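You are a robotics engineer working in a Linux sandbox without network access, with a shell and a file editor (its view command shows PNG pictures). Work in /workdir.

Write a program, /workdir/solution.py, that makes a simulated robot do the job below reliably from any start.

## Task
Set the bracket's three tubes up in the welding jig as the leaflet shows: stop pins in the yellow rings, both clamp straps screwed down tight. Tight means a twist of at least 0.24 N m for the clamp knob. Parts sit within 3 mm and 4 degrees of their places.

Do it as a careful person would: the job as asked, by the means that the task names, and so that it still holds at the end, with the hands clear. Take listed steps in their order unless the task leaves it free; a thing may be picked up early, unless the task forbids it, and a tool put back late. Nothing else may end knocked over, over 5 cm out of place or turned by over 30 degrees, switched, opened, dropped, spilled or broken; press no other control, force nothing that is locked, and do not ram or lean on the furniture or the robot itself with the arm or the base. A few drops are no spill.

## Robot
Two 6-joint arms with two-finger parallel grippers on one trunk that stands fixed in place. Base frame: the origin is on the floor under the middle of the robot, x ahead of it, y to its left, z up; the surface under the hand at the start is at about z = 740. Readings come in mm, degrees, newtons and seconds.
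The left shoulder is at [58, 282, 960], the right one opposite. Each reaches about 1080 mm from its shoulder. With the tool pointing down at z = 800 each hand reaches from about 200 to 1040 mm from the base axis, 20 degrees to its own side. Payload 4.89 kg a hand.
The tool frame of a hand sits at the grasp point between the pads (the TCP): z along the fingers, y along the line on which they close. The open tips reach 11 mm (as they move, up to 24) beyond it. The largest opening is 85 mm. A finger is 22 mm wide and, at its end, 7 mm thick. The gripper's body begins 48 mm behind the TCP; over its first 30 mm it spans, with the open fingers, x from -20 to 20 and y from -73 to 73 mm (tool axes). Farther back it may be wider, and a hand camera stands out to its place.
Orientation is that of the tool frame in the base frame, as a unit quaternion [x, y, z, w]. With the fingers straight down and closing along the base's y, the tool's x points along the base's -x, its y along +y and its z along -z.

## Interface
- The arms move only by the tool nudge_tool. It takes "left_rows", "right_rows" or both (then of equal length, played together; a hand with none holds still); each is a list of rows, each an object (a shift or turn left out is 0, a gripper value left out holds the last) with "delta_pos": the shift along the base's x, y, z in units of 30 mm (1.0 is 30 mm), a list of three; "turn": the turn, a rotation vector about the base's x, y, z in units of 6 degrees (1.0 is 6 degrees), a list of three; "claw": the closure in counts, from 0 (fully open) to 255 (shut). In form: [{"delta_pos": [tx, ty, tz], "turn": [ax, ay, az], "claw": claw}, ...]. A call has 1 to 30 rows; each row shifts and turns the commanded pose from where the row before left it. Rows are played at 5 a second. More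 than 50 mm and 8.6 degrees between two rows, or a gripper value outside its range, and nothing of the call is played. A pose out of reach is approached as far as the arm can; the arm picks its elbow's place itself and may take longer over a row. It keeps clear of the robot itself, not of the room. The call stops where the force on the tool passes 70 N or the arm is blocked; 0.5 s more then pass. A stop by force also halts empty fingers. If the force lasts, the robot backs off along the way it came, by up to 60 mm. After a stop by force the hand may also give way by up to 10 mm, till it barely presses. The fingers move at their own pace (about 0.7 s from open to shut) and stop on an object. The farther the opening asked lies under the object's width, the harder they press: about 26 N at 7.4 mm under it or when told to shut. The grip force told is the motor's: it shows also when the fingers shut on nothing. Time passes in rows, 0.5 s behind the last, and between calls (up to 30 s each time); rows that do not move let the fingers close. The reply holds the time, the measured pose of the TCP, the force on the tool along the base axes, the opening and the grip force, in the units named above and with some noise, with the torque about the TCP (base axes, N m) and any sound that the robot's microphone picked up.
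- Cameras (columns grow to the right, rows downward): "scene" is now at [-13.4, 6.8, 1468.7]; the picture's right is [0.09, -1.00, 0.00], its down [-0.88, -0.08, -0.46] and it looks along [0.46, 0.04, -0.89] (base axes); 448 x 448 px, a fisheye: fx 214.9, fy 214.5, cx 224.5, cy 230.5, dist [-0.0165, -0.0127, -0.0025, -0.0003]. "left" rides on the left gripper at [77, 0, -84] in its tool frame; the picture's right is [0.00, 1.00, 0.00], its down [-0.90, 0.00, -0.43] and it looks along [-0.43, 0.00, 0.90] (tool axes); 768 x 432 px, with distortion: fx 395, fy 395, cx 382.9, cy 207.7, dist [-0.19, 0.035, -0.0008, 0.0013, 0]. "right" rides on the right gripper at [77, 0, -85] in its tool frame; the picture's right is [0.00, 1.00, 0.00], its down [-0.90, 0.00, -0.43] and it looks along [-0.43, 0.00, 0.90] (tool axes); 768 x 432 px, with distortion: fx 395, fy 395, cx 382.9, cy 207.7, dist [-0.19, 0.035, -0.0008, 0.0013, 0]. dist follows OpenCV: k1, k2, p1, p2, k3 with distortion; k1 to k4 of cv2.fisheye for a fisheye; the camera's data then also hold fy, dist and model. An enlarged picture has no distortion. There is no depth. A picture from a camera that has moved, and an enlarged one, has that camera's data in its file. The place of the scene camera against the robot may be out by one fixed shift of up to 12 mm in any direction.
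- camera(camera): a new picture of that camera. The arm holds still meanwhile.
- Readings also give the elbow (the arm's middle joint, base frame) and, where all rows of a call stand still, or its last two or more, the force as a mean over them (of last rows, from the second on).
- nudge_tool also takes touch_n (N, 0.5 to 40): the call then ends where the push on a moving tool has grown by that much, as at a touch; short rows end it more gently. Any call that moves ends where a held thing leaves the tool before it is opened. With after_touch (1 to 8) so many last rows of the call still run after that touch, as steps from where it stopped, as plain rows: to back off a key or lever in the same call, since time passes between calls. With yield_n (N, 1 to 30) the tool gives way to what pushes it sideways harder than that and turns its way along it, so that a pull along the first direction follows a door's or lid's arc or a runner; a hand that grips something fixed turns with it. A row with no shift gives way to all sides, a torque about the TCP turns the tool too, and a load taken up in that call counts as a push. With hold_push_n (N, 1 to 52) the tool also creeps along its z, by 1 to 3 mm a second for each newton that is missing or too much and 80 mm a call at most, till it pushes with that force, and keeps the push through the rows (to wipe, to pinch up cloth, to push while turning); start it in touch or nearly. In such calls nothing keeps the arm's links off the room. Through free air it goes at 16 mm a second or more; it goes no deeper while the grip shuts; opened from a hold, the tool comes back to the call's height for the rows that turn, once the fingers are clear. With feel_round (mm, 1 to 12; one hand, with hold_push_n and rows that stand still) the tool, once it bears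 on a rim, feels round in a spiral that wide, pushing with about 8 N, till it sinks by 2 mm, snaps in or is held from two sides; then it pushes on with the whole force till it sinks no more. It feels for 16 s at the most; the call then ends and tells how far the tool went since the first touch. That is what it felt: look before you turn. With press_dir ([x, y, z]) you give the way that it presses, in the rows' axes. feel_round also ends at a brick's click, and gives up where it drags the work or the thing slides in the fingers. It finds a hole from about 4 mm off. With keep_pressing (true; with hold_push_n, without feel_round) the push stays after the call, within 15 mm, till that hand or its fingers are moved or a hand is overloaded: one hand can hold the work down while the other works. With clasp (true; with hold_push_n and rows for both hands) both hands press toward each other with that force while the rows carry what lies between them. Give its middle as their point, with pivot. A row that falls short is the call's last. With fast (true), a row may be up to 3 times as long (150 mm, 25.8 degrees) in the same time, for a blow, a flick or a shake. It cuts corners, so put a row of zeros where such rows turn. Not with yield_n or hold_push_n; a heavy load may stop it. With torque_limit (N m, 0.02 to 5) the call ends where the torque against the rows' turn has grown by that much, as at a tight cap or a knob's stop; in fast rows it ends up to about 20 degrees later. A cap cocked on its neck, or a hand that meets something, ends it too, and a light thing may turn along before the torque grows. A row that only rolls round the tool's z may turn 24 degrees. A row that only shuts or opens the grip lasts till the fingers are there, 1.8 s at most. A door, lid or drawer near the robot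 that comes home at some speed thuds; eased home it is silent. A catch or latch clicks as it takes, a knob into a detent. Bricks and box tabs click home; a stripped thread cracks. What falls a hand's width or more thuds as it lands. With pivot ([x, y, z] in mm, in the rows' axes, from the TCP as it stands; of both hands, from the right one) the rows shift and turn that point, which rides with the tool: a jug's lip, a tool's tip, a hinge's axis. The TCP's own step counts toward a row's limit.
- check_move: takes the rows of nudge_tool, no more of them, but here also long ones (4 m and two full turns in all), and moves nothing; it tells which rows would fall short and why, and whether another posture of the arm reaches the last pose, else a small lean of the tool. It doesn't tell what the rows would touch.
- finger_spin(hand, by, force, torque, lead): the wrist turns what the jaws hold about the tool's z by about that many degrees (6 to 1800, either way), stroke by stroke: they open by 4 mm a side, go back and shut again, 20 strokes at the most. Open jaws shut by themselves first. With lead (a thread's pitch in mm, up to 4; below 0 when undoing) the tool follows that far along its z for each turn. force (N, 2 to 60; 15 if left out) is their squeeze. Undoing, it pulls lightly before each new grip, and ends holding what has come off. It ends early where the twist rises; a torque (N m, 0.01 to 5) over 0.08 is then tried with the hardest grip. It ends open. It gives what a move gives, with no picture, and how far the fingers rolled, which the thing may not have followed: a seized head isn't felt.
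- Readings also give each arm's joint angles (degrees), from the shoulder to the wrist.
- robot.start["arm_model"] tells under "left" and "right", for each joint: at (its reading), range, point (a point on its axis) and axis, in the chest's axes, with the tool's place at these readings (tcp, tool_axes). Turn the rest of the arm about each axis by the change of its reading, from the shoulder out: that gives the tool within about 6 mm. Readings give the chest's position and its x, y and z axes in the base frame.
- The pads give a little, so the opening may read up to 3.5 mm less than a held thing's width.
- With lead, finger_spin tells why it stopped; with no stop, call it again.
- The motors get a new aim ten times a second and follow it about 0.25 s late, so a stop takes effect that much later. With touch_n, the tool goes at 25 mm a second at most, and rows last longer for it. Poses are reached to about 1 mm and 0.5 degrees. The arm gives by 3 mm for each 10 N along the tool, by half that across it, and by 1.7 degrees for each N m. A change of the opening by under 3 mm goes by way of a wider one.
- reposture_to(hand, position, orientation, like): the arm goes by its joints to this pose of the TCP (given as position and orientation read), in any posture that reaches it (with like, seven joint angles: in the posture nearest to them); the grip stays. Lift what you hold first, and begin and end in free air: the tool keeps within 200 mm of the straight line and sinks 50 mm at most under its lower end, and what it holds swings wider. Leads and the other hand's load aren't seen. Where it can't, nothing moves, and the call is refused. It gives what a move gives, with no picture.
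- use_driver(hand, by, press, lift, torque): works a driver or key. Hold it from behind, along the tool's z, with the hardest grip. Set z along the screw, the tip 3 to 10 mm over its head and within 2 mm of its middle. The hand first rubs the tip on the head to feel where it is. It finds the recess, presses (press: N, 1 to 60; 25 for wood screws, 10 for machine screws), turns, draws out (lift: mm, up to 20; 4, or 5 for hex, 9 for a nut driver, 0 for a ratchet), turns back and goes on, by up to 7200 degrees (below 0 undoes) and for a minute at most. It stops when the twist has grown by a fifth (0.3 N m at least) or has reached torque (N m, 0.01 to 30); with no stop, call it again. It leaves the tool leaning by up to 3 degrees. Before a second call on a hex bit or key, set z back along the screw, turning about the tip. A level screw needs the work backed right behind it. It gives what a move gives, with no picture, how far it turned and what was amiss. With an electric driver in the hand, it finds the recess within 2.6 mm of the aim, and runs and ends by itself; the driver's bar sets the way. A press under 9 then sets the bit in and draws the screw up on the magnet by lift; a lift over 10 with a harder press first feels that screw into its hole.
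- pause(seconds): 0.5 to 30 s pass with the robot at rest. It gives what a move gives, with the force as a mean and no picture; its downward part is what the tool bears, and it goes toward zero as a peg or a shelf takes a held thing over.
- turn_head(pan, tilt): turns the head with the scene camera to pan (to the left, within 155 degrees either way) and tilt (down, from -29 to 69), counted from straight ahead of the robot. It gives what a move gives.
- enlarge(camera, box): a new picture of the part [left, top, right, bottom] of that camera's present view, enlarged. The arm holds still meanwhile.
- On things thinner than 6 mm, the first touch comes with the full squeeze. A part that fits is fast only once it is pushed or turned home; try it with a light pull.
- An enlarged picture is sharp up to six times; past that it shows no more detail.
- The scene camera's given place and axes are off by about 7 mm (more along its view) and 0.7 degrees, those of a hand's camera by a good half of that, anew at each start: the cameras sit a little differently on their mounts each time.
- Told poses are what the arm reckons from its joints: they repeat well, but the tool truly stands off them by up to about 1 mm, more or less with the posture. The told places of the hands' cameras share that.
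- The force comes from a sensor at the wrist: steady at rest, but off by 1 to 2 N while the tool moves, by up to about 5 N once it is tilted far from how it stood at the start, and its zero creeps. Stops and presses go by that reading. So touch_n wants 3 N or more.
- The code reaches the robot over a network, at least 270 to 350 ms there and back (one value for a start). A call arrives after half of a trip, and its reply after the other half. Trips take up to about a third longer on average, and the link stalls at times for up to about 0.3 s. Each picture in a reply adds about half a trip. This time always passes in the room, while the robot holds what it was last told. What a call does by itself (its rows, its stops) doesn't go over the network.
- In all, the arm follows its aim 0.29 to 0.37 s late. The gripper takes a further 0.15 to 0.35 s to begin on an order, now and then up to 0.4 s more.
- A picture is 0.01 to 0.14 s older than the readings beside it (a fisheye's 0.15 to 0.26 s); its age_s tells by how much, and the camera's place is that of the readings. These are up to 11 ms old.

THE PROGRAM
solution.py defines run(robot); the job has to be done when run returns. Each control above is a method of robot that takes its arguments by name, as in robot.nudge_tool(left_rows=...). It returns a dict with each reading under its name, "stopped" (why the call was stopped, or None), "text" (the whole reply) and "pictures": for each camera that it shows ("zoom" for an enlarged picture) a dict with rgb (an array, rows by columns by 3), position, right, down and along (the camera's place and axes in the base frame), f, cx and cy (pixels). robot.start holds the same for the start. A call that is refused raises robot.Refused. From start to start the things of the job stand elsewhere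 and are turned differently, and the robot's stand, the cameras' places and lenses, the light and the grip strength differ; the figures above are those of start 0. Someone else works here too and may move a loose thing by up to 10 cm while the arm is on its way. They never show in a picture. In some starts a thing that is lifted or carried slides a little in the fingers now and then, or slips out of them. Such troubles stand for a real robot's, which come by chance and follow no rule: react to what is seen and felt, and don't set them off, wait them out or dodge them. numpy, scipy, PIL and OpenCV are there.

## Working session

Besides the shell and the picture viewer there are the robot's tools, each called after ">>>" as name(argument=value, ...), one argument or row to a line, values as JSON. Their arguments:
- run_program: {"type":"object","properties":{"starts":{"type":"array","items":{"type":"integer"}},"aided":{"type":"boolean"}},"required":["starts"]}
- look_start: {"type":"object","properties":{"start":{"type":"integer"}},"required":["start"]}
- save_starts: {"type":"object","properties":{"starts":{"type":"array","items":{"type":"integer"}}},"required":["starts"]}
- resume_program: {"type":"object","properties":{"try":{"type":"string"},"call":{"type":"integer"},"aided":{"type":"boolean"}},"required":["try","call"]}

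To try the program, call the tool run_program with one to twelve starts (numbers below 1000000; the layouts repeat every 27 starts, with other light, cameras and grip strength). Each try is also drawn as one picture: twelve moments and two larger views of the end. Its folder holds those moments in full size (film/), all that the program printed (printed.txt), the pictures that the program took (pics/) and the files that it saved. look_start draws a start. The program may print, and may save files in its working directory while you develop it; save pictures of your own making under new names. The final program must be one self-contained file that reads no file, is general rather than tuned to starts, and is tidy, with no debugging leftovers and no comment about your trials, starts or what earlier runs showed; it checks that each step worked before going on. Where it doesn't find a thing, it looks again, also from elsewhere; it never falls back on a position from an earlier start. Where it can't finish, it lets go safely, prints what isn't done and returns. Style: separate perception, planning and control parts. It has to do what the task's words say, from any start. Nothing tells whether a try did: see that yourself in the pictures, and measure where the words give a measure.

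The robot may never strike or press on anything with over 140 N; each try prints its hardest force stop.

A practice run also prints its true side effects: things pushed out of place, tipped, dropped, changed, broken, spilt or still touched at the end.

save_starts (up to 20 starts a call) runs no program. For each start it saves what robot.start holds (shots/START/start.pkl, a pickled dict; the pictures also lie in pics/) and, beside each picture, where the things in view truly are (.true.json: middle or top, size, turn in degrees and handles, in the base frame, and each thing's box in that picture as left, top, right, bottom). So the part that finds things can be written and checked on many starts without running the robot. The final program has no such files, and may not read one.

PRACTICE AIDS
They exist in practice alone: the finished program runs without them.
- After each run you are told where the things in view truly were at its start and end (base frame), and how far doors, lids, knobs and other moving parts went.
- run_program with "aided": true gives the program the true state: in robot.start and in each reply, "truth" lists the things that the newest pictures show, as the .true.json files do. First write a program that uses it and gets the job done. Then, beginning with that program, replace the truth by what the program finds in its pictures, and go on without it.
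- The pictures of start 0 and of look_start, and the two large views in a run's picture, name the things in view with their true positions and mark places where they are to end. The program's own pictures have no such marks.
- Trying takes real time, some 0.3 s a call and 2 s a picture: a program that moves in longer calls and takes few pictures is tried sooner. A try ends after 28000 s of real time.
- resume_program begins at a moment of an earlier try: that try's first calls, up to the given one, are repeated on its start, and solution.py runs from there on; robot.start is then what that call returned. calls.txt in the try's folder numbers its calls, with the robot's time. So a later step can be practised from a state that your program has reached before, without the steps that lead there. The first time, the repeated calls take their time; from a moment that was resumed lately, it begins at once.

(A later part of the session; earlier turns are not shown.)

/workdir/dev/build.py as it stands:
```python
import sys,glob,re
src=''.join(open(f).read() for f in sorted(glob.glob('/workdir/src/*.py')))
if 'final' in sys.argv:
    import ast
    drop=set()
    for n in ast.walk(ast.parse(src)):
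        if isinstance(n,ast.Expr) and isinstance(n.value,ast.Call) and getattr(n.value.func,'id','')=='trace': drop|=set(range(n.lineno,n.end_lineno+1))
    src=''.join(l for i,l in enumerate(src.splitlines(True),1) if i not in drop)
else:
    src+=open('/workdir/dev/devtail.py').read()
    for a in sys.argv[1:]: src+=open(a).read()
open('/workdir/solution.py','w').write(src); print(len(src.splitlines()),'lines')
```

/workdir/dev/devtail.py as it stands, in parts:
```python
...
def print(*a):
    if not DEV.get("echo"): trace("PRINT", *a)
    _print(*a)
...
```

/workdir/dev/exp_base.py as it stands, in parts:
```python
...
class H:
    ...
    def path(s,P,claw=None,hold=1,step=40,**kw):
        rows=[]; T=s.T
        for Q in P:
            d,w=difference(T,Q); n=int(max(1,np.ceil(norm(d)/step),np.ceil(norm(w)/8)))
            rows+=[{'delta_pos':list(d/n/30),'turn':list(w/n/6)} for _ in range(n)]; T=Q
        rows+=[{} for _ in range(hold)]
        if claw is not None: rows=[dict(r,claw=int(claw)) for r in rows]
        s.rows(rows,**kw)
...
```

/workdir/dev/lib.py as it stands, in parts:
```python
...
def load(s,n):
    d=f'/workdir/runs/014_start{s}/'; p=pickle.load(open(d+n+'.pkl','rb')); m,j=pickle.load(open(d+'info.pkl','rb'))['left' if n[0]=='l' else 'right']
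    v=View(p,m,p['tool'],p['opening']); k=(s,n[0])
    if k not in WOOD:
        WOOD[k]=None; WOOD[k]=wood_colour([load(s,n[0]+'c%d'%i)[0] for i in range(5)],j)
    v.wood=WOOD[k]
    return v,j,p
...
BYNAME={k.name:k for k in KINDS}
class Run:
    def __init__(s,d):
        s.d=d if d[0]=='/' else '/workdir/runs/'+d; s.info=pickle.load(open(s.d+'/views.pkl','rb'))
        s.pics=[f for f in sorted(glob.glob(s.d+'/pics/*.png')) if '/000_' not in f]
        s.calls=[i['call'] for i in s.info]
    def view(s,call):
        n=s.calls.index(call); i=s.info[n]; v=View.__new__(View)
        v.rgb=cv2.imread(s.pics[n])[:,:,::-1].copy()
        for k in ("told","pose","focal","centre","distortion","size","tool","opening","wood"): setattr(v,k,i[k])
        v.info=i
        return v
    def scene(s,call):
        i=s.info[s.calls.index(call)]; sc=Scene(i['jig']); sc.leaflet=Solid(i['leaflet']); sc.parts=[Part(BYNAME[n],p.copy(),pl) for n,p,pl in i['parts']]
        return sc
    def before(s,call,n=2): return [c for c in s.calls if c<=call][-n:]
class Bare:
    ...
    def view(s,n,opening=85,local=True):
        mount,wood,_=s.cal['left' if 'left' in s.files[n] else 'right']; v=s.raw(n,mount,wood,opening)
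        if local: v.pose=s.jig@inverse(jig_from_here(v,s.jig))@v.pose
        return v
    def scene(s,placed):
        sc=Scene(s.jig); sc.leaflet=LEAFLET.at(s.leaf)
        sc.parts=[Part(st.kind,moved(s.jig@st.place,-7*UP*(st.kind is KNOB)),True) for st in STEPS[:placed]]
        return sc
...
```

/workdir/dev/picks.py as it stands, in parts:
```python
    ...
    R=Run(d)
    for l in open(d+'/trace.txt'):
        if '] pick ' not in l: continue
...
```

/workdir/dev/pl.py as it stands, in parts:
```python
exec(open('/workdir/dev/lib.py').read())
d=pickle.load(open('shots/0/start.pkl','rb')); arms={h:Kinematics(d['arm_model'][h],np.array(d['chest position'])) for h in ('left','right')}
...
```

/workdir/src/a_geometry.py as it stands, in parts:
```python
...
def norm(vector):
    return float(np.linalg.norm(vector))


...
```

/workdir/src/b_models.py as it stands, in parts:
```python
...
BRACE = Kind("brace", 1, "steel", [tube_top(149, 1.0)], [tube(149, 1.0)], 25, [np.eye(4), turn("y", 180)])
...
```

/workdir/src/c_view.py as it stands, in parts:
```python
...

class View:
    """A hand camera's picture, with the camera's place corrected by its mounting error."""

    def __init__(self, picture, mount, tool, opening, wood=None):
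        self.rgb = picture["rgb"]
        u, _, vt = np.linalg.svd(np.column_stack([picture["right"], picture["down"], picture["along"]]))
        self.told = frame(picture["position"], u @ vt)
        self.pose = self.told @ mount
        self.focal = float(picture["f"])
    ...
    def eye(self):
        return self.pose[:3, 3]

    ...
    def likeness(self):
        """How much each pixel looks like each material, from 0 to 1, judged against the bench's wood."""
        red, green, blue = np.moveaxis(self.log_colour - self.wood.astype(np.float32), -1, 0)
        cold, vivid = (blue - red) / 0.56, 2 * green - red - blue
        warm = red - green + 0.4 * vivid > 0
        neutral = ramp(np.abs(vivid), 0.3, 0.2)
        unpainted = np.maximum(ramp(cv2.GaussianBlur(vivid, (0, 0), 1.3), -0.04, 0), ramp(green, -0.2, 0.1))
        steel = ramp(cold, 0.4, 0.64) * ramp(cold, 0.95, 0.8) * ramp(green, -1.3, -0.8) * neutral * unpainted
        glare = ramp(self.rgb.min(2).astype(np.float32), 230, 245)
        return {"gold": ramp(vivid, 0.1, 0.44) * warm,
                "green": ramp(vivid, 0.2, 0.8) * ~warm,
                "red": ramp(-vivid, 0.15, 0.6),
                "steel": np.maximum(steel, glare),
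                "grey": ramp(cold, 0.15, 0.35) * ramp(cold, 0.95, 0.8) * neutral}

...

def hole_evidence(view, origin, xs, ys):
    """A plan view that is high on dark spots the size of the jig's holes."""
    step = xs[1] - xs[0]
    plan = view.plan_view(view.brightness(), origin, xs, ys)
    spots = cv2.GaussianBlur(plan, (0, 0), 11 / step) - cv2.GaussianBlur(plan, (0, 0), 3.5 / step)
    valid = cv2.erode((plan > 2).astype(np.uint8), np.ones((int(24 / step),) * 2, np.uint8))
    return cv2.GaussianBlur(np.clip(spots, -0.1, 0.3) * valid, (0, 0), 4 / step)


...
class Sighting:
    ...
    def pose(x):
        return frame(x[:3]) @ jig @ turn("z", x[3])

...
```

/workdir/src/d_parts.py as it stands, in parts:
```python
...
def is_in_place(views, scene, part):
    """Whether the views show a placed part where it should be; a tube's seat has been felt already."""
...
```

```bash
cd /workdir && python dev/sum.py 041 | cut -c1-200; cat dev/pl.out
```

```text
===== 041_start29
[50] PRINT upset clamp knob [792.5 389.3 756.5] [0.8 0.1 0.5] seen [(array([790.8, 394.2, 755.4]), array([0.8, 0.3, 0.5]), 'TRUE-this [ 0.2 -0.2 -0.4] yaw 0 tilt 53')]
[70] PRINT upset clamp knob [ 643.2 -360.9  756.5] [-0.8  0.   0.5] seen [(array([ 643.6, -357.2,  755.5]), array([-0.8,  0.1,  0.5]), 'TRUE-this [ 0.4  0.2 -0.5] yaw 0 tilt 57')]
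[75] PRINT cannot upset brace
[142] in hand True 0.91 [-0.1  0.  -0.5] [ 0.7 -0.   0.1] jig [-0.1 -0.3 -0. ] TRUE-this [-0.2 -1.6  1.1] yaw 0 tilt 0
[227] placed [-1.5  1.3  1.4] [ 1.  -0.9 -1.5]
[311] sits short tube True 0.9 [-3.   0.9  0. ] [0.  0.  0.1] TRUE-this [-0.8  0.7  0.3] yaw -0 tilt 0
[316] sits stop pin True 0.94 [ 0.7  0.6 -2.5] [-0.1 -0.   0. ] TRUE-this [0.2 0.7 0.3] yaw 0 tilt 0
   screw 2175:-0.21 0.24 0.28 0.48 Fmax 6
[397] PRINT The knob on the long tube's strap is tight at 0.48 N m.
[416] placed [-0.8  0.1  2. ] [0.4 1.3 0.1]
   screw 2231:-0.20 0.23 0.25 0.32 0.38 0.45 Fmax 7
[482] PRINT The knob on the short tube's strap is tight at 0.45 N m.
[487] sits short tube True 0.88 [-3.1  0.9  0. ] [0.  0.  0.2] TRUE-this [-0.8  0.7  0.3] yaw -0 tilt 0
[492] sits short tube True 0.94 [-1.7  0.7  0. ] [-0.  -0.  -0.3] TRUE-this [-0.8  0.7  0.3] yaw -0 tilt 0
[492] sits stop pin True 0.98 [-0.   0.8 -2.7] [-0.   0.1  0.1] TRUE-this [0.2 0.7 0.3] yaw 0 tilt 0
[493] PRINT The bracket is set up and both knobs are tight.
===== 041_start32
[60] PRINT upset clamp knob [ 883.2 -399.9  756.4] [-0.8  0.1  0.5] seen [(array([ 882.7, -403.3,  755.4]), array([-0.8, -0. ,  0.5]), 'TRUE-this [ 1.3 -0.7 -0.4] yaw 0 tilt 57')]
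[79] PRINT upset clamp knob [ 673.  -220.1  756.4] [0.8 0.1 0.5] seen [(array([ 673. , -220.3,  755.4]), array([0.8, 0.1, 0.5]), 'TRUE-this [-0.  -0.7 -0.4] yaw 0 tilt 57')]
[101] PRINT upset brace [642.2 469.8 765.7] [-0.9  0.   0.5] seen [(array([651.7, 470.9, 752.2]), array([0., 0., 1.]), 'TRUE-this [1.3 0.1 0.3] yaw 0 tilt 0')]
[346] sits short tube True 0.85 [-1.7  0.7  0. ] [ 0.  -0.  -0.1] TRUE-this [ 0.4 -0.   0.3] yaw -0 tilt 0
   screw 2169:-0.12 0.18 0.22 0.30 0.36 0.47 Fmax 8
[428] PRINT The knob on the long tube's strap is tight at 0.47 N m.
   screw 2171:-0.04 0.23 0.22 0.26 0.36 0.40 0.46 Fmax 7
[509] PRINT The knob on the short tube's strap is tight at 0.46 N m.
[514] sits stop pin True 0.95 [ 0.   0.2 -2.6] [-0.   0.1  0. ] TRUE-this [ 0.3 -0.   0.3] yaw 0 tilt 0
[515] PRINT The bracket is set up and both knobs are tight.
===== 041_start36
[65] PRINT upset clamp knob [ 852.7 -430.2  756.4] [-0.8  0.1  0.5] seen [(array([ 852.3, -428.7,  755.4]), array([-0.8,  0.2,  0.5]), 'TRUE-this [ 0.7 -0.3 -0.4] yaw 0 tilt 57')]
[86] PRINT upset clamp knob [ 672.7 -370.1  756.4] [ 0.8 -0.   0.5] seen [(array([ 674.8, -369.9,  755.4]), array([ 0.8, -0. ,  0.5]), 'TRUE-this [ 0.2 -0.1 -0.4] yaw 0 tilt 58')]
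[107] PRINT upset brace [643.1 199.9 765.7] [-0.9  0.   0.5] seen [(array([651.8, 198.4, 752.1]), array([-0., -0.,  1.]), 'TRUE-this [0.2 0.6 0.4] yaw 0 tilt 0')]
[349] sits short tube True 0.9 [-2.2  1.   0. ] [ 0.  -0.   0.3] TRUE-this [-0.   0.2  0.4] yaw 0 tilt 0
[354] sits stop pin True 0.95 [ 0.6  0.5 -2.6] [-0.1 -0.1  0. ] TRUE-this [ 0.  -0.8  0.4] yaw 0 tilt 0
   screw 2166:-0.12 0.15 0.18 0.27 0.13 0.37 0.52 Fmax 8
[435] PRINT The knob on the long tube's strap is tight at 0.52 N m.
   screw 2170:-0.16 0.08 0.17 0.21 0.23 0.43 Fmax 10
[515] PRINT The knob on the short tube's strap is tight at 0.43 N m.
[521] PRINT The bracket is set up and both knobs are tight.
===== 041_start40
[48] PRINT staging: the fingers shut to 0 mm, which is not the clamp knob
[70] PRINT upset clamp knob [ 784.1 -370.6  756.8] [ 0.8 -0.   0.5] seen [(array([ 784.5, -367.4,  755.8]), array([0.8, 0.1, 0.5]), 'TRUE-this [ 0.5  0.4 -0.8] yaw 0 tilt 57')]
[92] PRINT upset brace [691.2 529.1 766.1] [-0.9  0.1  0.5] seen [(array([707.6, 527.9, 752.6]), array([0., 0., 1.]), 'TRUE-this [ 1.4  0.1 -0.1] yaw -0 tilt 0')]
[291] in hand True 1.0 [-0.1 -0.1 -4.6] [0.  2.4 0. ] jig [-0.7 -0.5  0.1] TRUE-this [-0.7  0.6  0.4] yaw -0 tilt 3
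[329] sits short tube True 0.94 [-1.7  1.   0. ] [ 0. -0. -0.] TRUE-this [ 0.6  0.4 -0.1] yaw -0 tilt 0
[329] sits stop pin True 0.93 [ 0.7  0.9 -2.7] [-0.1 -0.1 -0. ] TRUE-this [ 0.3  0.3 -0.1] yaw 0 tilt 0
   screw 2176:-0.20 0.18 0.23 0.32 0.46 Fmax 8
[447] PRINT The knob on the long tube's strap is tight at 0.46 N m.
   screw 2172:-0.12 0.22 0.23 0.27 0.33 0.38 0.37 0.31 0.28 0.20 0.09 0.44 Fmax 5
[534] PRINT The knob on the short tube's strap is tight at 0.44 N m.
[538] sits stop pin True 1.0 [-0.   0.7 -3.5] [-0.1  0.   0. ] TRUE-this [ 0.3  0.3 -0.1] yaw 0 tilt 0
[540] PRINT The bracket is set up and both knobs are tight.
0 [863 -50] 45s pin:r c1 t10/10 pin:r c2 t20/20 long:r c7 t30/30 short:l c6 t20/20 brace:l c3 t10/10 pin:r* c17 t0/0 pin:r c12 t50/40 strap:r c1 t0/0 strap:r c8 t10/10 knob:r c0 t0/0 [r 0 330] knob:r c0 t0/0 [r 0 330]
1 [813 -50] 2s pin:r c1 t10/10 pin:r c1 t10/10 long:r c3 t0/0 short:l c4 t0/0 brace:l c3 t0/0 pin:r c4 t20/20 strap:r c1 t0/0 strap:r c1 t0/0 knob:r c0 t0/0 [r 0 330] knob:r c0 t0/0 [l 0 330]
2 [813   0] 2s pin:r c1 t10/10 pin:r c0 t0/0 long:l c4 t20/20 short:l c3 t0/0 brace:l c2 t0/0 pin:r c4 t20/20 strap:r c1 t0/0 strap:r c2 t0/0 knob:r c0 t0/0 [r 0 324] knob:l c0 t0/0 [r 0 330]
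3 [813   0] 3s pin:r c1 t10/10 pin:r c0 t0/0 long:l c4 t20/20 short:l c3 t0/0 brace:l c2 t0/0 pin:r c6 t30/30 strap:r c1 t0/0 strap:r c4 t0/0 knob:r c0 t0/0 [r 0 324] knob:r c0 t0/0 [r 0 330]
4 [813 -50] 8s pin:r c1 t10/10 pin:r c0 t0/0 long:r c4 t10/10 short:l c3 t0/0 brace:l c4 t0/0 pin:r c1 t0/0 strap:r c1 t0/0 strap:r* c7 t0/55 strap:r c7 t55/0 knob:r c0 t0/0 [r 0 330] knob:r c1 t0/0 [l 0 330]
5 [813  50] 5s pin:r c1 t10/10 pin:r c2 t20/20 long:l c3 t10/10 short:l c3 t0/0 brace:l c2 t0/0 pin:r c8 t40/40 strap:r c4 t0/0 strap:l c8 t10/10 knob:r c0 t0/0 [r 0 330] knob:r c0 t0/0 [l 0 330]
6 [813  50] 5s pin:r c1 t10/10 pin:r c4 t30/30 long:l c3 t10/10 short:l c3 t0/0 brace:l c2 t0/0 pin:l c13 t50/40 strap:r c1 t11/0 strap:r c5 t0/0 knob:r c0 t0/0 [r 0 330] knob:r c0 t0/0 [l 0 330]
7 [813 -50] 3s pin:r c1 t10/10 pin:r c0 t0/0 long:l c6 t30/30 short:l c3 t0/0 brace:l c2 t0/0 pin:r c4 t20/20 strap:r c1 t0/0 strap:r c4 t0/0 knob:r c0 t0/0 [r 0 330] knob:r c0 t0/0 [l 0 330]
8 [863 100] 2s pin:r c4 t30/30 pin:r c4 t20/20 long:l c5 t20/20 short:l c6 t10/10 brace:l c2 t0/0 pin:r c4 t20/20 strap:r c1 t10/10 strap:r c2 t10/10 knob:r c1 t10/10 [r 10 90] knob:r c1 t10/10 [l 0 330]
9 [813  50] 5s pin:r c1 t10/10 pin:r c1 t10/10 long:l c3 t10/10 short:l c3 t0/0 brace:l c2 t0/0 pin:r c2 t0/0 strap:r c4 t0/0 strap:r c4 t0/0 knob:r c0 t0/0 [r 0 330] knob:r c1 t0/0 [l 0 330]
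10 [813 -50] 8s pin:r c1 t10/10 pin:r c0 t0/0 long:r c5 t20/20 short:l c3 t0/0 brace:l c2 t0/0 pin:r c2 t0/0 strap:r c2 t0/0 strap:r* c7 t0/55 strap:r c7 t55/0 knob:r c0 t0/0 [r 0 330] knob:r c1 t0/0 [l 0 330]
11 [913 100] 3s pin:l c7 t30/30 pin:r c7 t30/30 long:l c18 t20/22 short:l c3 t0/0 brace:l c3 t10/10 pin:r c6 t30/30 strap:r c3 t20/20 strap:l c7 t10/10 knob:r c2 t20/20 [r 25 84] knob:r c3 t20/20 [l 0 330]
12 [813 100] 11s pin:r c2 t20/20 pin:r c3 t20/20 long:l c2 t0/0 short:l c3 t0/0 brace:l c2 t0/0 pin:r* c14 t0/0 pin:r c13 t50/40 strap:r c1 t0/0 strap:r c2 t0/0 knob:r c0 t0/0 [r 0 324] knob:r c0 t0/0 [l 0 330]
13 [863  50] 1s pin:r c2 t20/20 pin:r c2 t20/20 long:l c8 t30/30 short:l c3 t0/0 brace:l c2 t0/0 pin:r c12 t40/40 strap:r c1 t10/10 strap:r c1 t0/0 knob:r c1 t10/10 [r 5 120] knob:r c0 t0/0 [l 0 330]
14 [863  50] 4s pin:r c2 t20/20 pin:r c2 t20/20 long:l c8 t30/30 short:l c3 t0/0 brace:l c2 t0/0 pin:l c12 t50/40 strap:r c2 t10/10 strap:r c5 t0/0 knob:r c1 t10/10 [r 5 120] knob:r c0 t0/0 [l 0 330]
15 [863  50] 1s pin:r c2 t20/20 pin:l c1 t10/10 long:l c8 t30/30 short:l c3 t0/0 brace:l c2 t0/0 pin:r c3 t10/10 strap:r c2 t10/10 strap:r c2 t0/10 knob:r c1 t10/10 [r 5 120] knob:r c3 t20/20 [l 0 330]
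16 [813 100] 3s pin:l c1 t10/10 pin:r c3 t20/20 long:l c2 t0/0 short:l c13 t20/20 brace:l c2 t0/0 pin:l c6 t30/30 strap:r c1 t0/0 strap:r c4 t0/0 knob:r c0 t0/0 [r 0 324] knob:l c0 t0/0 [l 0 330]
17 [813   0] 4s pin:r c1 t10/10 pin:r c1 t10/10 long:l c4 t20/20 short:l c3 t0/0 brace:l c2 t0/0 pin:r c4 t20/20 strap:r c1 t0/0 strap:r c5 t10/10 knob:r c0 t0/0 [r 0 324] knob:r c0 t0/0 [r 0 330]
18 [813 -50] 2s pin:r c1 t10/10 pin:r c0 t0/0 long:l c6 t30/30 short:l c4 t0/0 brace:l c2 t0/0 pin:r c1 t0/0 strap:r c1 t0/0 strap:r c4 t0/0 knob:r c0 t0/0 [r 0 330] knob:r c0 t0/0 [l 0 330]
19 [813   0] 2s pin:r c1 t10/10 pin:r c0 t0/0 long:l c4 t20/20 short:l c3 t0/0 brace:l c2 t0/0 pin:r c1 t0/0 strap:r c1 t0/0 strap:r c1 t0/0 knob:r c0 t0/0 [r 0 324] knob:r c0 t0/0 [r 0 330]
20 [813   0] 3s pin:r c1 t10/10 pin:r c2 t20/20 long:l c4 t20/20 short:l c3 t0/0 brace:l c2 t0/0 pin:r c12 t50/40 strap:r c1 t0/0 strap:r c1 t0/0 knob:r c0 t0/0 [r 0 324] knob:r c5 t30/30 [r 0 330]
21 [813   0] 2s pin:r c1 t10/10 pin:r c0 t0/0 long:l c4 t20/20 short:l c4 t10/10 brace:l c2 t0/0 pin:r c3 t10/10 strap:r c1 t0/10 strap:r c2 t0/0 knob:r c0 t0/0 [r 0 324] knob:r c3 t20/20 [r 0 330]
22 [813  50] 7s pin:r c1 t10/10 pin:r c1 t10/10 long:l c3 t10/10 short:l c3 t0/0 brace:l c2 t0/0 pin:r c4 t20/20 strap:r c4 t0/0 strap:r c9 t0/0 knob:r c0 t0/0 [r 0 330] knob:r c1 t10/10 [l 0 330]
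23 [863 -50] 1s pin:r c1 t10/10 pin:r c1 t0/0 long:l c18 t30/31 short:l c4 t0/0 brace:l c3 t10/10 pin:r c7 t30/30 strap:r c1 t0/0 strap:r c1 t1/10 knob:r c0 t0/0 [r 0 330] knob:r c1 t10/10 [r 0 330]
24 [863 -50] 5s pin:r c1 t10/10 pin:r c1 t0/0 long:r c12 t40/40 short:l c3 t0/0 brace:l c2 t10/10 pin:r c4 t10/10 strap:r c1 t0/0 strap:r* c7 t0/55 strap:r c7 t55/0 knob:r c0 t0/0 [r 0 330] knob:r c14 t40/40 [r 0 330]
25 [863   0] 15s pin:r c2 t20/20 pin:r c1 t10/10 long:l c12 t40/40 short:l c3 t0/0 brace:l c3 t0/0 pin:r c3 t10/10 strap:r c1 t0/0 strap:r* c7 t0/55 strap:r c7 t55/0 knob:r c1 t0/0 [r 0 324] knob:r c0 t0/0 [l 0 330]
26 [863  50] 2s pin:r c2 t20/20 pin:r c2 t20/20 long:l c8 t30/30 short:l c3 t0/0 brace:l c2 t0/0 pin:r c6 t20/20 strap:r c1 t10/10 strap:r c1 t0/0 knob:r c1 t10/10 [r 5 120] knob:r c7 t30/30 [l 0 330]
```

```bash
cd /workdir && cat > dev/sits3.py <<'EOF'
"""bias of seat checks along the tubes"""
exec(open('/workdir/dev/lib.py').read())
import collections,re
last=[]
def trace(*a): last[:]=a
if len(sys.argv)>2:
    src=open('/workdir/src/c_view.py').read().replace('np.maximum(steel, glare)','steel'); exec(src[src.index('class View'):src.index('def hole_evidence')])
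res=collections.defaultdict(list)
for d in sorted(glob.glob('/workdir/runs/'+sys.argv[1])):
    if not os.path.exists(d+'/views.pkl'): continue
    R=Run(d); seen=set()
    for l in open(d+'/trace.txt').read().splitlines():
        m=re.match(r'\[(\d+)\] sits (long tube|short tube|brace) (True|False).*TRUE-this \[(.*?)\]',l)
        if not m or (m[1],m[2]) in seen: continue
        seen.add((m[1],m[2])); c=int(m[1]); k=BYNAME[m[2]]; V=[R.view(x) for x in R.before(c)]; sc=R.scene(c)
        far=V[0].eye[2]-756>235
        ps=[p for p in sc.parts if p.kind is k]
        if not ps: continue
        part=ps[0]; tr=np.array([float(x) for x in m[4].split()])
        if norm(tr[:2])>3: continue
        ok=is_in_place(V,sc,part); e=(last[4]-tr)
        res[k.name,bool(far)].append((abs(part.pose[:3,0])@e if k is not BRACE else part.pose[:3,0]@e,last[3],ok))
        if not ok: print(d[-12:],c,far,*last[1:6],tr)
for k in sorted(res):
    a=np.array(res[k],float); print(k,len(a),'bias mean %.2f sd %.2f min %.1f max %.1f share min %.2f ok %.2f'%(a[:,0].mean(),a[:,0].std(),a[:,0].min(),a[:,0].max(),a[:,1].min(),a[:,2].mean()))
EOF
export OMP_NUM_THREADS=1; (python dev/sits3.py '0[24][15678]_*' off > dev/s_off.out 2>&1 &); python dev/sits3.py '0[24][15678]_*'; sleep 8; echo OFF; cat dev/s_off.out
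```

```text
/021_start10 296 True short tube True 0.89 [-3.4  0.5  0. ] [ 0.   0.  -0.1] [ 0.3  0.6 -0.2]
s/021_start7 259 True short tube True 0.9 [-3.5  0.7  0. ] [ 0.  -0.  -0.1] [-0.3  0.4 -0.4]
/025_start55 281 True short tube True 0.91 [-2.2  0.6  0. ] [ 0.  -0.   0.1] [0.3 0.6 0.3]
/025_start64 278 True short tube True 0.81 [-2.7  1.2  0. ] [ 0.  -0.   0.2] [0.8 0.3 0.3]
/025_start66 286 True short tube True 0.88 [-2.3  1.   0. ] [ 0.  -0.   0.3] [0.5 0.4 0.2]
/025_start78 290 True short tube True 0.88 [-3.1  1.   0. ] [ 0. -0. -0.] [-0.8  0.7 -0.1]
/025_start78 466 True short tube True 0.79 [-2.2  1.1  0. ] [ 0.  -0.   0.1] [-0.8  0.7 -0.1]
/026_start56 271 True short tube True 0.92 [-2.7  0.7  0. ] [ 0.  -0.  -0.2] [-0.9 -0.1  0.1]
/026_start56 443 True short tube True 0.93 [-2.7  0.6  0. ] [ 0.  -0.  -0.2] [-0.9 -0.1  0.1]
/026_start57 265 True short tube True 0.93 [-2.7  0.5  0. ] [ 0.   0.  -0.3] [-0.2 -0.3 -0. ]
/026_start57 487 True short tube True 0.88 [-3.7  0.6  0. ] [ 0.  -0.   0.1] [-0.2 -0.3 -0. ]
/026_start60 288 True short tube True 0.92 [-2.1  0.8  0. ] [-0.  -0.   0.1] [-1.1  0.2  0.2]
/026_start61 349 True short tube True 0.9 [-2.7  0.8  0. ] [0.  0.  0.1] [-0.7 -0.   0.6]
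/027_start69 278 True short tube True 0.94 [-2.2  0.8  0. ] [-0.  -0.  -0.1] [0.2 0.2 0.6]
/027_start70 115 False long tube True 0.94 [ 0.5 -2.3 -0. ] [-0.  0.  0.] [ 0.  -2.7  0. ]
/027_start70 271 True long tube True 0.87 [ 1.7 -2.3  0. ] [-0.   0.   0.2] [ 0.  -2.7  0. ]
/027_start70 271 True short tube True 0.92 [-2.4  0.8  0. ] [ 0.  -0.  -0.1] [-0.2  0.6  0. ]
/027_start70 448 True long tube True 0.95 [ 1.  -2.9 -0. ] [0.  0.  0.4] [ 0.  -2.7  0. ]
/027_start70 452 False long tube True 0.91 [ 0.6 -2.5 -0. ] [-0.  -0.   0.2] [ 0.  -2.7  0. ]
/027_start71 270 True short tube True 0.9 [-2.9  0.5  0. ] [ 0.  -0.  -0.3] [ 0.2 -0.1  0.3]
/027_start71 439 True short tube True 0.91 [-3.4  0.6  0. ] [ 0.  -0.  -0.4] [ 0.2 -0.1  0.3]
/027_start72 263 True short tube True 0.94 [-2.3  0.6  0. ] [-0. -0. -0.] [-0.3 -0.7  0.4]
/027_start73 266 True short tube True 0.9 [-2.5  0.9  0. ] [ 0.  -0.   0.1] [-0.4  0.6  0.2]
/027_start73 434 True short tube True 0.83 [-2.4  1.1  0. ] [ 0.  -0.   0.1] [-0.4  0.6  0.2]
/027_start74 272 True short tube True 0.93 [-2.6  0.8  0. ] [ 0. -0.  0.] [-0.2 -0.3 -0.6]
/027_start74 442 True short tube True 0.9 [-3.1  0.8  0. ] [ 0. -0. -0.] [-0.2 -0.3 -0.6]
/028_start75 292 True short tube True 0.9 [-2.8  0.9  0. ] [ 0.  -0.  -0.2] [-0.5  0.1  0.4]
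/028_start75 473 True short tube True 0.87 [-2.3  1.  -0. ] [-0.   0.  -0.3] [-0.5  0.1  0.4]
/028_start76 332 True short tube True 0.81 [-2.3  1.5  0. ] [ 0.  -0.   0.3] [-2.1  0.8  0.6]
/028_start80 280 True short tube True 0.88 [-2.7  1.3  0. ] [ 0.  -0.  -0.1] [-1.2  0.2  0.1]
/028_start80 496 True short tube True 0.92 [-2.3  1.   0. ] [ 0. -0. -0.] [-1.2  0.2  0.1]
/041_start29 311 True short tube True 0.9 [-3.   0.9  0. ] [0.  0.  0.1] [-0.8  0.7  0.3]
/041_start29 487 True short tube True 0.88 [-3.1  0.9  0. ] [0.  0.  0.2] [-0.8  0.7  0.3]
/041_start36 349 True short tube True 0.9 [-2.2  1.   0. ] [ 0.  -0.   0.3] [-0.   0.2  0.4]
('brace', False) 58 bias mean 0.44 sd 0.60 min -0.6 max 2.6 share min 0.85 ok 1.00
('brace', True) 67 bias mean 0.49 sd 0.52 min -0.4 max 2.0 share min 0.86 ok 1.00
('long tube', False) 42 bias mean 0.48 sd 0.53 min -1.1 max 1.9 share min 0.91 ok 0.95
('long tube', True) 82 bias mean 0.55 sd 0.51 min -0.6 max 2.4 share min 0.83 ok 0.98
('short tube', False) 56 bias mean -0.46 sd 0.64 min -1.8 max 1.3 share min 0.86 ok 1.00
('short tube', True) 81 bias mean -1.56 sd 0.97 min -3.7 max 0.7 share min 0.79 ok 0.63
OFF
/021_start10 296 True short tube True 0.89 [-3.4  0.5  0. ] [ 0.   0.  -0.1] [ 0.3  0.6 -0.2]
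s/021_start7 259 True short tube True 0.9 [-3.5  0.7  0. ] [ 0.  -0.  -0.1] [-0.3  0.4 -0.4]
/025_start55 281 True short tube True 0.91 [-2.2  0.6  0. ] [ 0.  -0.   0.1] [0.3 0.6 0.3]
/025_start64 278 True short tube True 0.79 [-2.2  1.2  0. ] [ 0.  -0.   0.2] [0.8 0.3 0.3]
/025_start66 286 True short tube True 0.88 [-2.3  1.   0. ] [ 0.  -0.   0.3] [0.5 0.4 0.2]
/025_start78 290 True short tube True 0.88 [-3.1  1.   0. ] [ 0. -0. -0.] [-0.8  0.7 -0.1]
/025_start78 466 True short tube True 0.79 [-2.2  1.1  0. ] [ 0.  -0.   0.1] [-0.8  0.7 -0.1]
/026_start56 271 True short tube True 0.92 [-2.7  0.7  0. ] [ 0.  -0.  -0.2] [-0.9 -0.1  0.1]
/026_start56 443 True short tube True 0.93 [-2.7  0.6  0. ] [ 0.  -0.  -0.2] [-0.9 -0.1  0.1]
/026_start57 265 True short tube True 0.93 [-2.7  0.5  0. ] [ 0.   0.  -0.3] [-0.2 -0.3 -0. ]
/026_start57 487 True short tube True 0.88 [-3.7  0.6  0. ] [ 0.  -0.   0.1] [-0.2 -0.3 -0. ]
/026_start60 288 True short tube True 0.92 [-2.1  0.8  0. ] [-0.  -0.   0.1] [-1.1  0.2  0.2]
/026_start61 349 True short tube True 0.9 [-2.7  0.8  0. ] [0.  0.  0.1] [-0.7 -0.   0.6]
/027_start69 278 True short tube True 0.94 [-2.2  0.8  0. ] [-0.  -0.  -0.1] [0.2 0.2 0.6]
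/027_start70 115 False long tube True 0.94 [ 0.5 -2.3 -0. ] [-0.  0.  0.] [ 0.  -2.7  0. ]
/027_start70 271 True long tube True 0.87 [ 1.7 -2.3  0. ] [-0.   0.   0.2] [ 0.  -2.7  0. ]
/027_start70 271 True short tube True 0.92 [-2.4  0.8  0. ] [ 0.  -0.  -0.1] [-0.2  0.6  0. ]
/027_start70 448 True long tube True 0.95 [ 1.  -2.9 -0. ] [0.  0.  0.4] [ 0.  -2.7  0. ]
/027_start70 452 False long tube True 0.91 [ 0.6 -2.5 -0. ] [-0.  -0.   0.2] [ 0.  -2.7  0. ]
/027_start71 270 True short tube True 0.9 [-2.9  0.5  0. ] [ 0.  -0.  -0.3] [ 0.2 -0.1  0.3]
/027_start71 439 True short tube True 0.91 [-3.4  0.6  0. ] [ 0.  -0.  -0.4] [ 0.2 -0.1  0.3]
/027_start72 263 True short tube True 0.94 [-2.3  0.6  0. ] [-0. -0. -0.] [-0.3 -0.7  0.4]
/027_start73 266 True short tube True 0.9 [-2.5  0.9  0. ] [ 0.  -0.   0.1] [-0.4  0.6  0.2]
/027_start73 434 True short tube True 0.83 [-2.4  1.1  0. ] [ 0.  -0.   0.1] [-0.4  0.6  0.2]
/027_start74 272 True short tube True 0.93 [-2.6  0.8  0. ] [ 0. -0.  0.] [-0.2 -0.3 -0.6]
/027_start74 442 True short tube True 0.9 [-3.1  0.8  0. ] [ 0. -0. -0.] [-0.2 -0.3 -0.6]
/028_start75 292 True short tube True 0.9 [-2.8  0.9  0. ] [ 0.  -0.  -0.2] [-0.5  0.1  0.4]
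/028_start75 473 True short tube True 0.87 [-2.3  1.  -0. ] [-0.   0.  -0.3] [-0.5  0.1  0.4]
/028_start76 332 True short tube True 0.81 [-2.1  1.5  0. ] [ 0.  -0.   0.3] [-2.1  0.8  0.6]
/028_start80 280 True short tube True 0.88 [-2.7  1.3  0. ] [ 0.  -0.  -0.1] [-1.2  0.2  0.1]
/028_start80 496 True short tube True 0.92 [-2.3  1.   0. ] [ 0. -0. -0.] [-1.2  0.2  0.1]
/041_start29 311 True short tube True 0.9 [-3.   0.9  0. ] [0.  0.  0.1] [-0.8  0.7  0.3]
/041_start29 487 True short tube True 0.88 [-3.1  0.9  0. ] [0.  0.  0.2] [-0.8  0.7  0.3]
/041_start36 349 True short tube True 0.9 [-2.2  1.   0. ] [ 0.  -0.   0.3] [-0.   0.2  0.4]
('brace', False) 58 bias mean 0.44 sd 0.60 min -0.6 max 2.6 share min 0.85 ok 1.00
('brace', True) 67 bias mean 0.49 sd 0.52 min -0.4 max 2.0 share min 0.86 ok 1.00
('long tube', False) 42 bias mean 0.48 sd 0.53 min -1.1 max 1.9 share min 0.91 ok 0.95
('long tube', True) 82 bias mean 0.55 sd 0.51 min -0.6 max 2.4 share min 0.83 ok 0.98
('short tube', False) 56 bias mean -0.44 sd 0.63 min -1.8 max 1.4 share min 0.86 ok 1.00
('short tube', True) 81 bias mean -1.55 sd 0.96 min -3.7 max 0.7 share min 0.79 ok 0.63
```

```bash
cd /workdir && python dev/build.py && cat runs/039_start54007/printed.txt | head -8; cat runs/039_start54008/printed.txt | head -8
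```

```text
2175 lines
Trouble: the brace slipped out of the fingers.
Trouble: the brace is no longer where it was.
Trouble: the brace is no longer where it was.
Trouble: the brace is no longer where it was.
Trouble: the brace is no longer where it was.
Trouble: the brace is no longer where it was.
Trouble: the brace is no longer where it was.
Trouble: the brace is no longer where it was.
Trouble: the stop pin has been moved.
The knob on the long tube's strap is tight at 0.43 N m.
Trouble: the clamp knob slipped out of the fingers.
Trouble: the clamp knob stuck 6 mm over its seat.
Trouble: the clamp knob is no longer where it was.
Trouble: the clamp knob is no longer where it was.
Trouble: the clamp knob is no longer where it was.
Trouble: the clamp knob is no longer where it was.
```

>>> run_program(
  starts=[54007,54008],
  aided=true,
)

```text
start 54007: the program ran to its end; ended at 1282 s after 473 calls; force stops 0; side effects: none; picture: runs/042_start54007/film.png
truly, at the start (base frame, mm): long leg tube middle [868.0, 153.0, 752.0], turned -18.0 degrees; short leg tube middle [881.0, 282.0, 752.0], turned -24.0 degrees; mitred brace middle [672.0, 226.0, 752.0], turned 118.0 degrees; stop pin middle [846.0, -304.0, 764.0], turned 130.0 degrees; stop pin middle [748.0, -412.0, 764.0], turned -46.0 degrees; clamp strap middle [668.0, -248.0, 744.0], turned 8.0 degrees; clamp strap middle [764.0, -362.0, 758.0], turned 1.0 degrees; clamp knob middle [703.0, -511.0, 752.0], turned 137.0 degrees; clamp knob middle [638.0, -474.0, 752.0], turned 140.0 degrees
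truly, at the end (base frame, mm): long leg tube middle [888.0, -63.0, 768.0], turned -90.0 degrees; short leg tube middle [788.0, 51.0, 768.0], turned 0.0 degrees; mitred brace middle [831.0, -6.0, 768.0], turned -44.0 degrees; stop pin middle [813.0, -25.0, 766.0], turned 22.0 degrees; stop pin middle [763.0, 76.0, 766.0], turned 169.0 degrees; stop pin middle [914.0, -125.0, 766.0], turned -10.0 degrees; clamp strap middle [729.0, 12.0, 785.0], turned 90.0 degrees; clamp strap middle [850.0, -156.0, 785.0], turned 0.0 degrees; clamp knob middle [728.0, 13.0, 801.0], turned 136.0 degrees; clamp knob middle [851.0, -157.0, 801.0], turned 146.0 degrees
Trouble: the short tube slipped out of the fingers.
Trouble: the short tube slipped out of the fingers.
The knob on the long tube's strap is tight at 0.47 N m.
The knob on the short tube's strap is tight at 0.47 N m.
The bracket is set up and both knobs are tight.

start 54008: the program ran to its end; ended at 1697 s after 605 calls; force stops 0; side effects: none; picture: runs/042_start54008/film.png
truly, at the start (base frame, mm): long leg tube middle [819.0, 319.0, 752.0], turned -166.0 degrees; short leg tube middle [1017.0, 505.0, 752.0], turned 160.0 degrees; mitred brace middle [759.0, 414.0, 752.0], turned -164.0 degrees; stop pin middle [829.0, -279.0, 764.0], turned -72.0 degrees; stop pin middle [807.0, -347.0, 764.0], turned -18.0 degrees; stop pin middle [892.0, -276.0, 764.0], turned 53.0 degrees; clamp strap middle [812.0, -124.0, 758.0], turned -3.0 degrees; clamp strap middle [808.0, -195.0, 758.0], turned 0.0 degrees; clamp knob middle [714.0, -169.0, 752.0], turned -114.0 degrees; clamp knob middle [837.0, -72.0, 752.0], turned -101.0 degrees
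truly, at the end (base frame, mm): long leg tube middle [938.0, 87.0, 768.0], turned 90.0 degrees; short leg tube middle [838.0, 200.0, 768.0], turned 0.0 degrees; mitred brace middle [882.0, 143.0, 768.0], turned -45.0 degrees; stop pin middle [814.0, 225.0, 766.0], turned -105.0 degrees; stop pin middle [963.0, 25.0, 766.0], turned -1.0 degrees; stop pin middle [863.0, 125.0, 766.0], turned 140.0 degrees; clamp strap middle [901.0, -6.0, 785.0], turned 0.0 degrees; clamp strap middle [779.0, 162.0, 785.0], turned 90.0 degrees; clamp knob middle [901.0, -7.0, 801.0], turned -143.0 degrees; clamp knob middle [778.0, 162.0, 801.0], turned 174.0 degrees
Trouble: the stop pin slipped out of the fingers.
Trouble: the stop pin slipped out of the fingers.
Trouble: the stop pin missed its seat.
Trouble: the stop pin slipped out of the fingers.
Trouble: the right arm did not get where it should (it fell short).
The knob on the long tube's strap is tight at 0.51 N m.
The knob on the short tube's strap is tight at 0.44 N m.
The bracket is set up and both knobs are tight.
```

```bash
cd /workdir && python dev/sum.py 042 | cut -c1-220; wc -l solution.py; grep -n "vain_picks" src/g_job.py
```

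```text
===== 042_start54007
[134] PRINT Trouble: the short tube slipped out of the fingers.
[135] STOP stopped in row 1 (left hand): the held thing left the tool
[135] PRINT Trouble: the short tube slipped out of the fingers.
[172] placed [-1.1 -0.1  1.8] [-0.9  0.7 -2.6]
[207] placed [-1.7  1.   0.6] [-0.1 -0.8  0.7]
[293] sits stop pin True 0.76 [-0.3 -0.8  1.1] [ 0.2  0.  -0.1] TRUE-this [-0.5  0.3  0. ] yaw 0 tilt 0
[293] sits short tube True 0.83 [-2.5  1.1  0. ] [0. 0. 0.] TRUE-this [-0.5  0.3  0. ] yaw -0 tilt 0
   screw 2171:-0.12 0.12 0.19 0.21 0.32 0.33 0.26 0.21 0.14 0.32 0.42 0.47 Fmax 11
[384] PRINT The knob on the long tube's strap is tight at 0.47 N m.
[397] in hand True 0.93 [0.7 0.7 0.3] [ 0.1 -0.1 -5.3] jig [0.  0.2 0.2] TRUE-this [-0.2 -0.8 -0.6] yaw 0 tilt 0
   screw 2170:-0.08 0.10 0.22 0.23 0.17 0.18 0.37 0.47 Fmax 8
[468] PRINT The knob on the short tube's strap is tight at 0.47 N m.
[472] sits long tube True 0.83 [1.8 1.2 0. ] [-0.  -0.   0.1] TRUE-this [-0.6 -1.3  0. ] yaw -0 tilt 0
[472] sits short tube True 0.87 [-2.1  0.9  0. ] [ 0.  -0.   0.3] TRUE-this [-0.5  0.3  0. ] yaw -0 tilt 0
[472] sits stop pin True 0.99 [ 0.2  0.9 -3.2] [-0.1 -0.1  0. ] TRUE-this [-0.6 -0.7  0. ] yaw 0 tilt 0
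[473] PRINT The bracket is set up and both knobs are tight.
===== 042_start54008
[80] STOP stopped in row 8 (right hand): the held thing left the tool
[80] PRINT Trouble: the stop pin slipped out of the fingers.
[101] STOP stopped in row 8 (right hand): the held thing left the tool
[101] PRINT Trouble: the stop pin slipped out of the fingers.
[124] in hand True 0.97 [ 0.4 -0.3 -4.6] [-0.1 -0.2 -0. ] jig [-0.1  0.3  0.8] TRUE-this [-0.9  0.1  0.7] yaw 0 tilt 1
[127] STOP stopped in row 9 (right hand): the arm was blocked (forearm on something outside)
[128] STOP stopped in row 3 (right hand): the arm was blocked (forearm on something outside)
[128] PRINT Trouble: the stop pin missed its seat.
[131] PRINT Trouble: the stop pin slipped out of the fingers.
[135] PRINT Trouble: the right arm did not get where it should (it fell short).
[147] pick stop pin [721.2 159.8 760.2] 29 left True 4.8 tilt 24 corr [-0.2  0.1  0. ] 1.0 TRUE-this [0.  0.8 0.2] yaw 0 tilt 62
[212] close True 0.79 [  0.  109.9   0.  110. ] [-0.1 -0.3 -0.5]
[233] placed [-0.6 -0.3  2.8] [-1.4 -0.6 -1.3]
[283] pick stop pin [ 872.8 -206.7  752.5] 0 right False 19.7 tilt 0 corr [ 0.2  0.1 -0.1] 0.97 TRUE-this [-0.1  0.6 -0.4] yaw 0 tilt 90
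[375] sits stop pin True 0.97 [ 0.4  0.5 -2.8] [-0.  -0.1 -0. ] TRUE-this [-0.3  1.2  0. ] yaw 0 tilt 0
   screw 2171:-0.16 0.22 0.22 0.35 0.41 0.51 Fmax 5
[512] PRINT The knob on the long tube's strap is tight at 0.51 N m.
[525] in hand True 0.89 [ 0.5 -0.5  0.1] [-0.1  0.1  8. ] jig [ 0.1 -0.   0.5] TRUE-this [-0.9  0.8 -0.2] yaw 0 tilt 0
   screw 2170:-0.17 0.18 0.15 0.18 0.18 0.08 0.28 0.23 0.36 0.44 Fmax 7
[599] PRINT The knob on the short tube's strap is tight at 0.44 N m.
[603] sits stop pin True 0.99 [ 0.6  0.9 -2.8] [-0. -0.  0.] TRUE-this [-0.3  1.2  0. ] yaw 0 tilt 0
[605] PRINT The bracket is set up and both knobs are tight.
2175 solution.py
48:        self.done, self.amiss, self.vain_picks = {}, set(), []
200:        failures = sum(norm(place - part.centre) < 15 for place in self.vain_picks)
201:        self.vain_picks.append(part.centre)
229:        self.vain_picks.pop()
```

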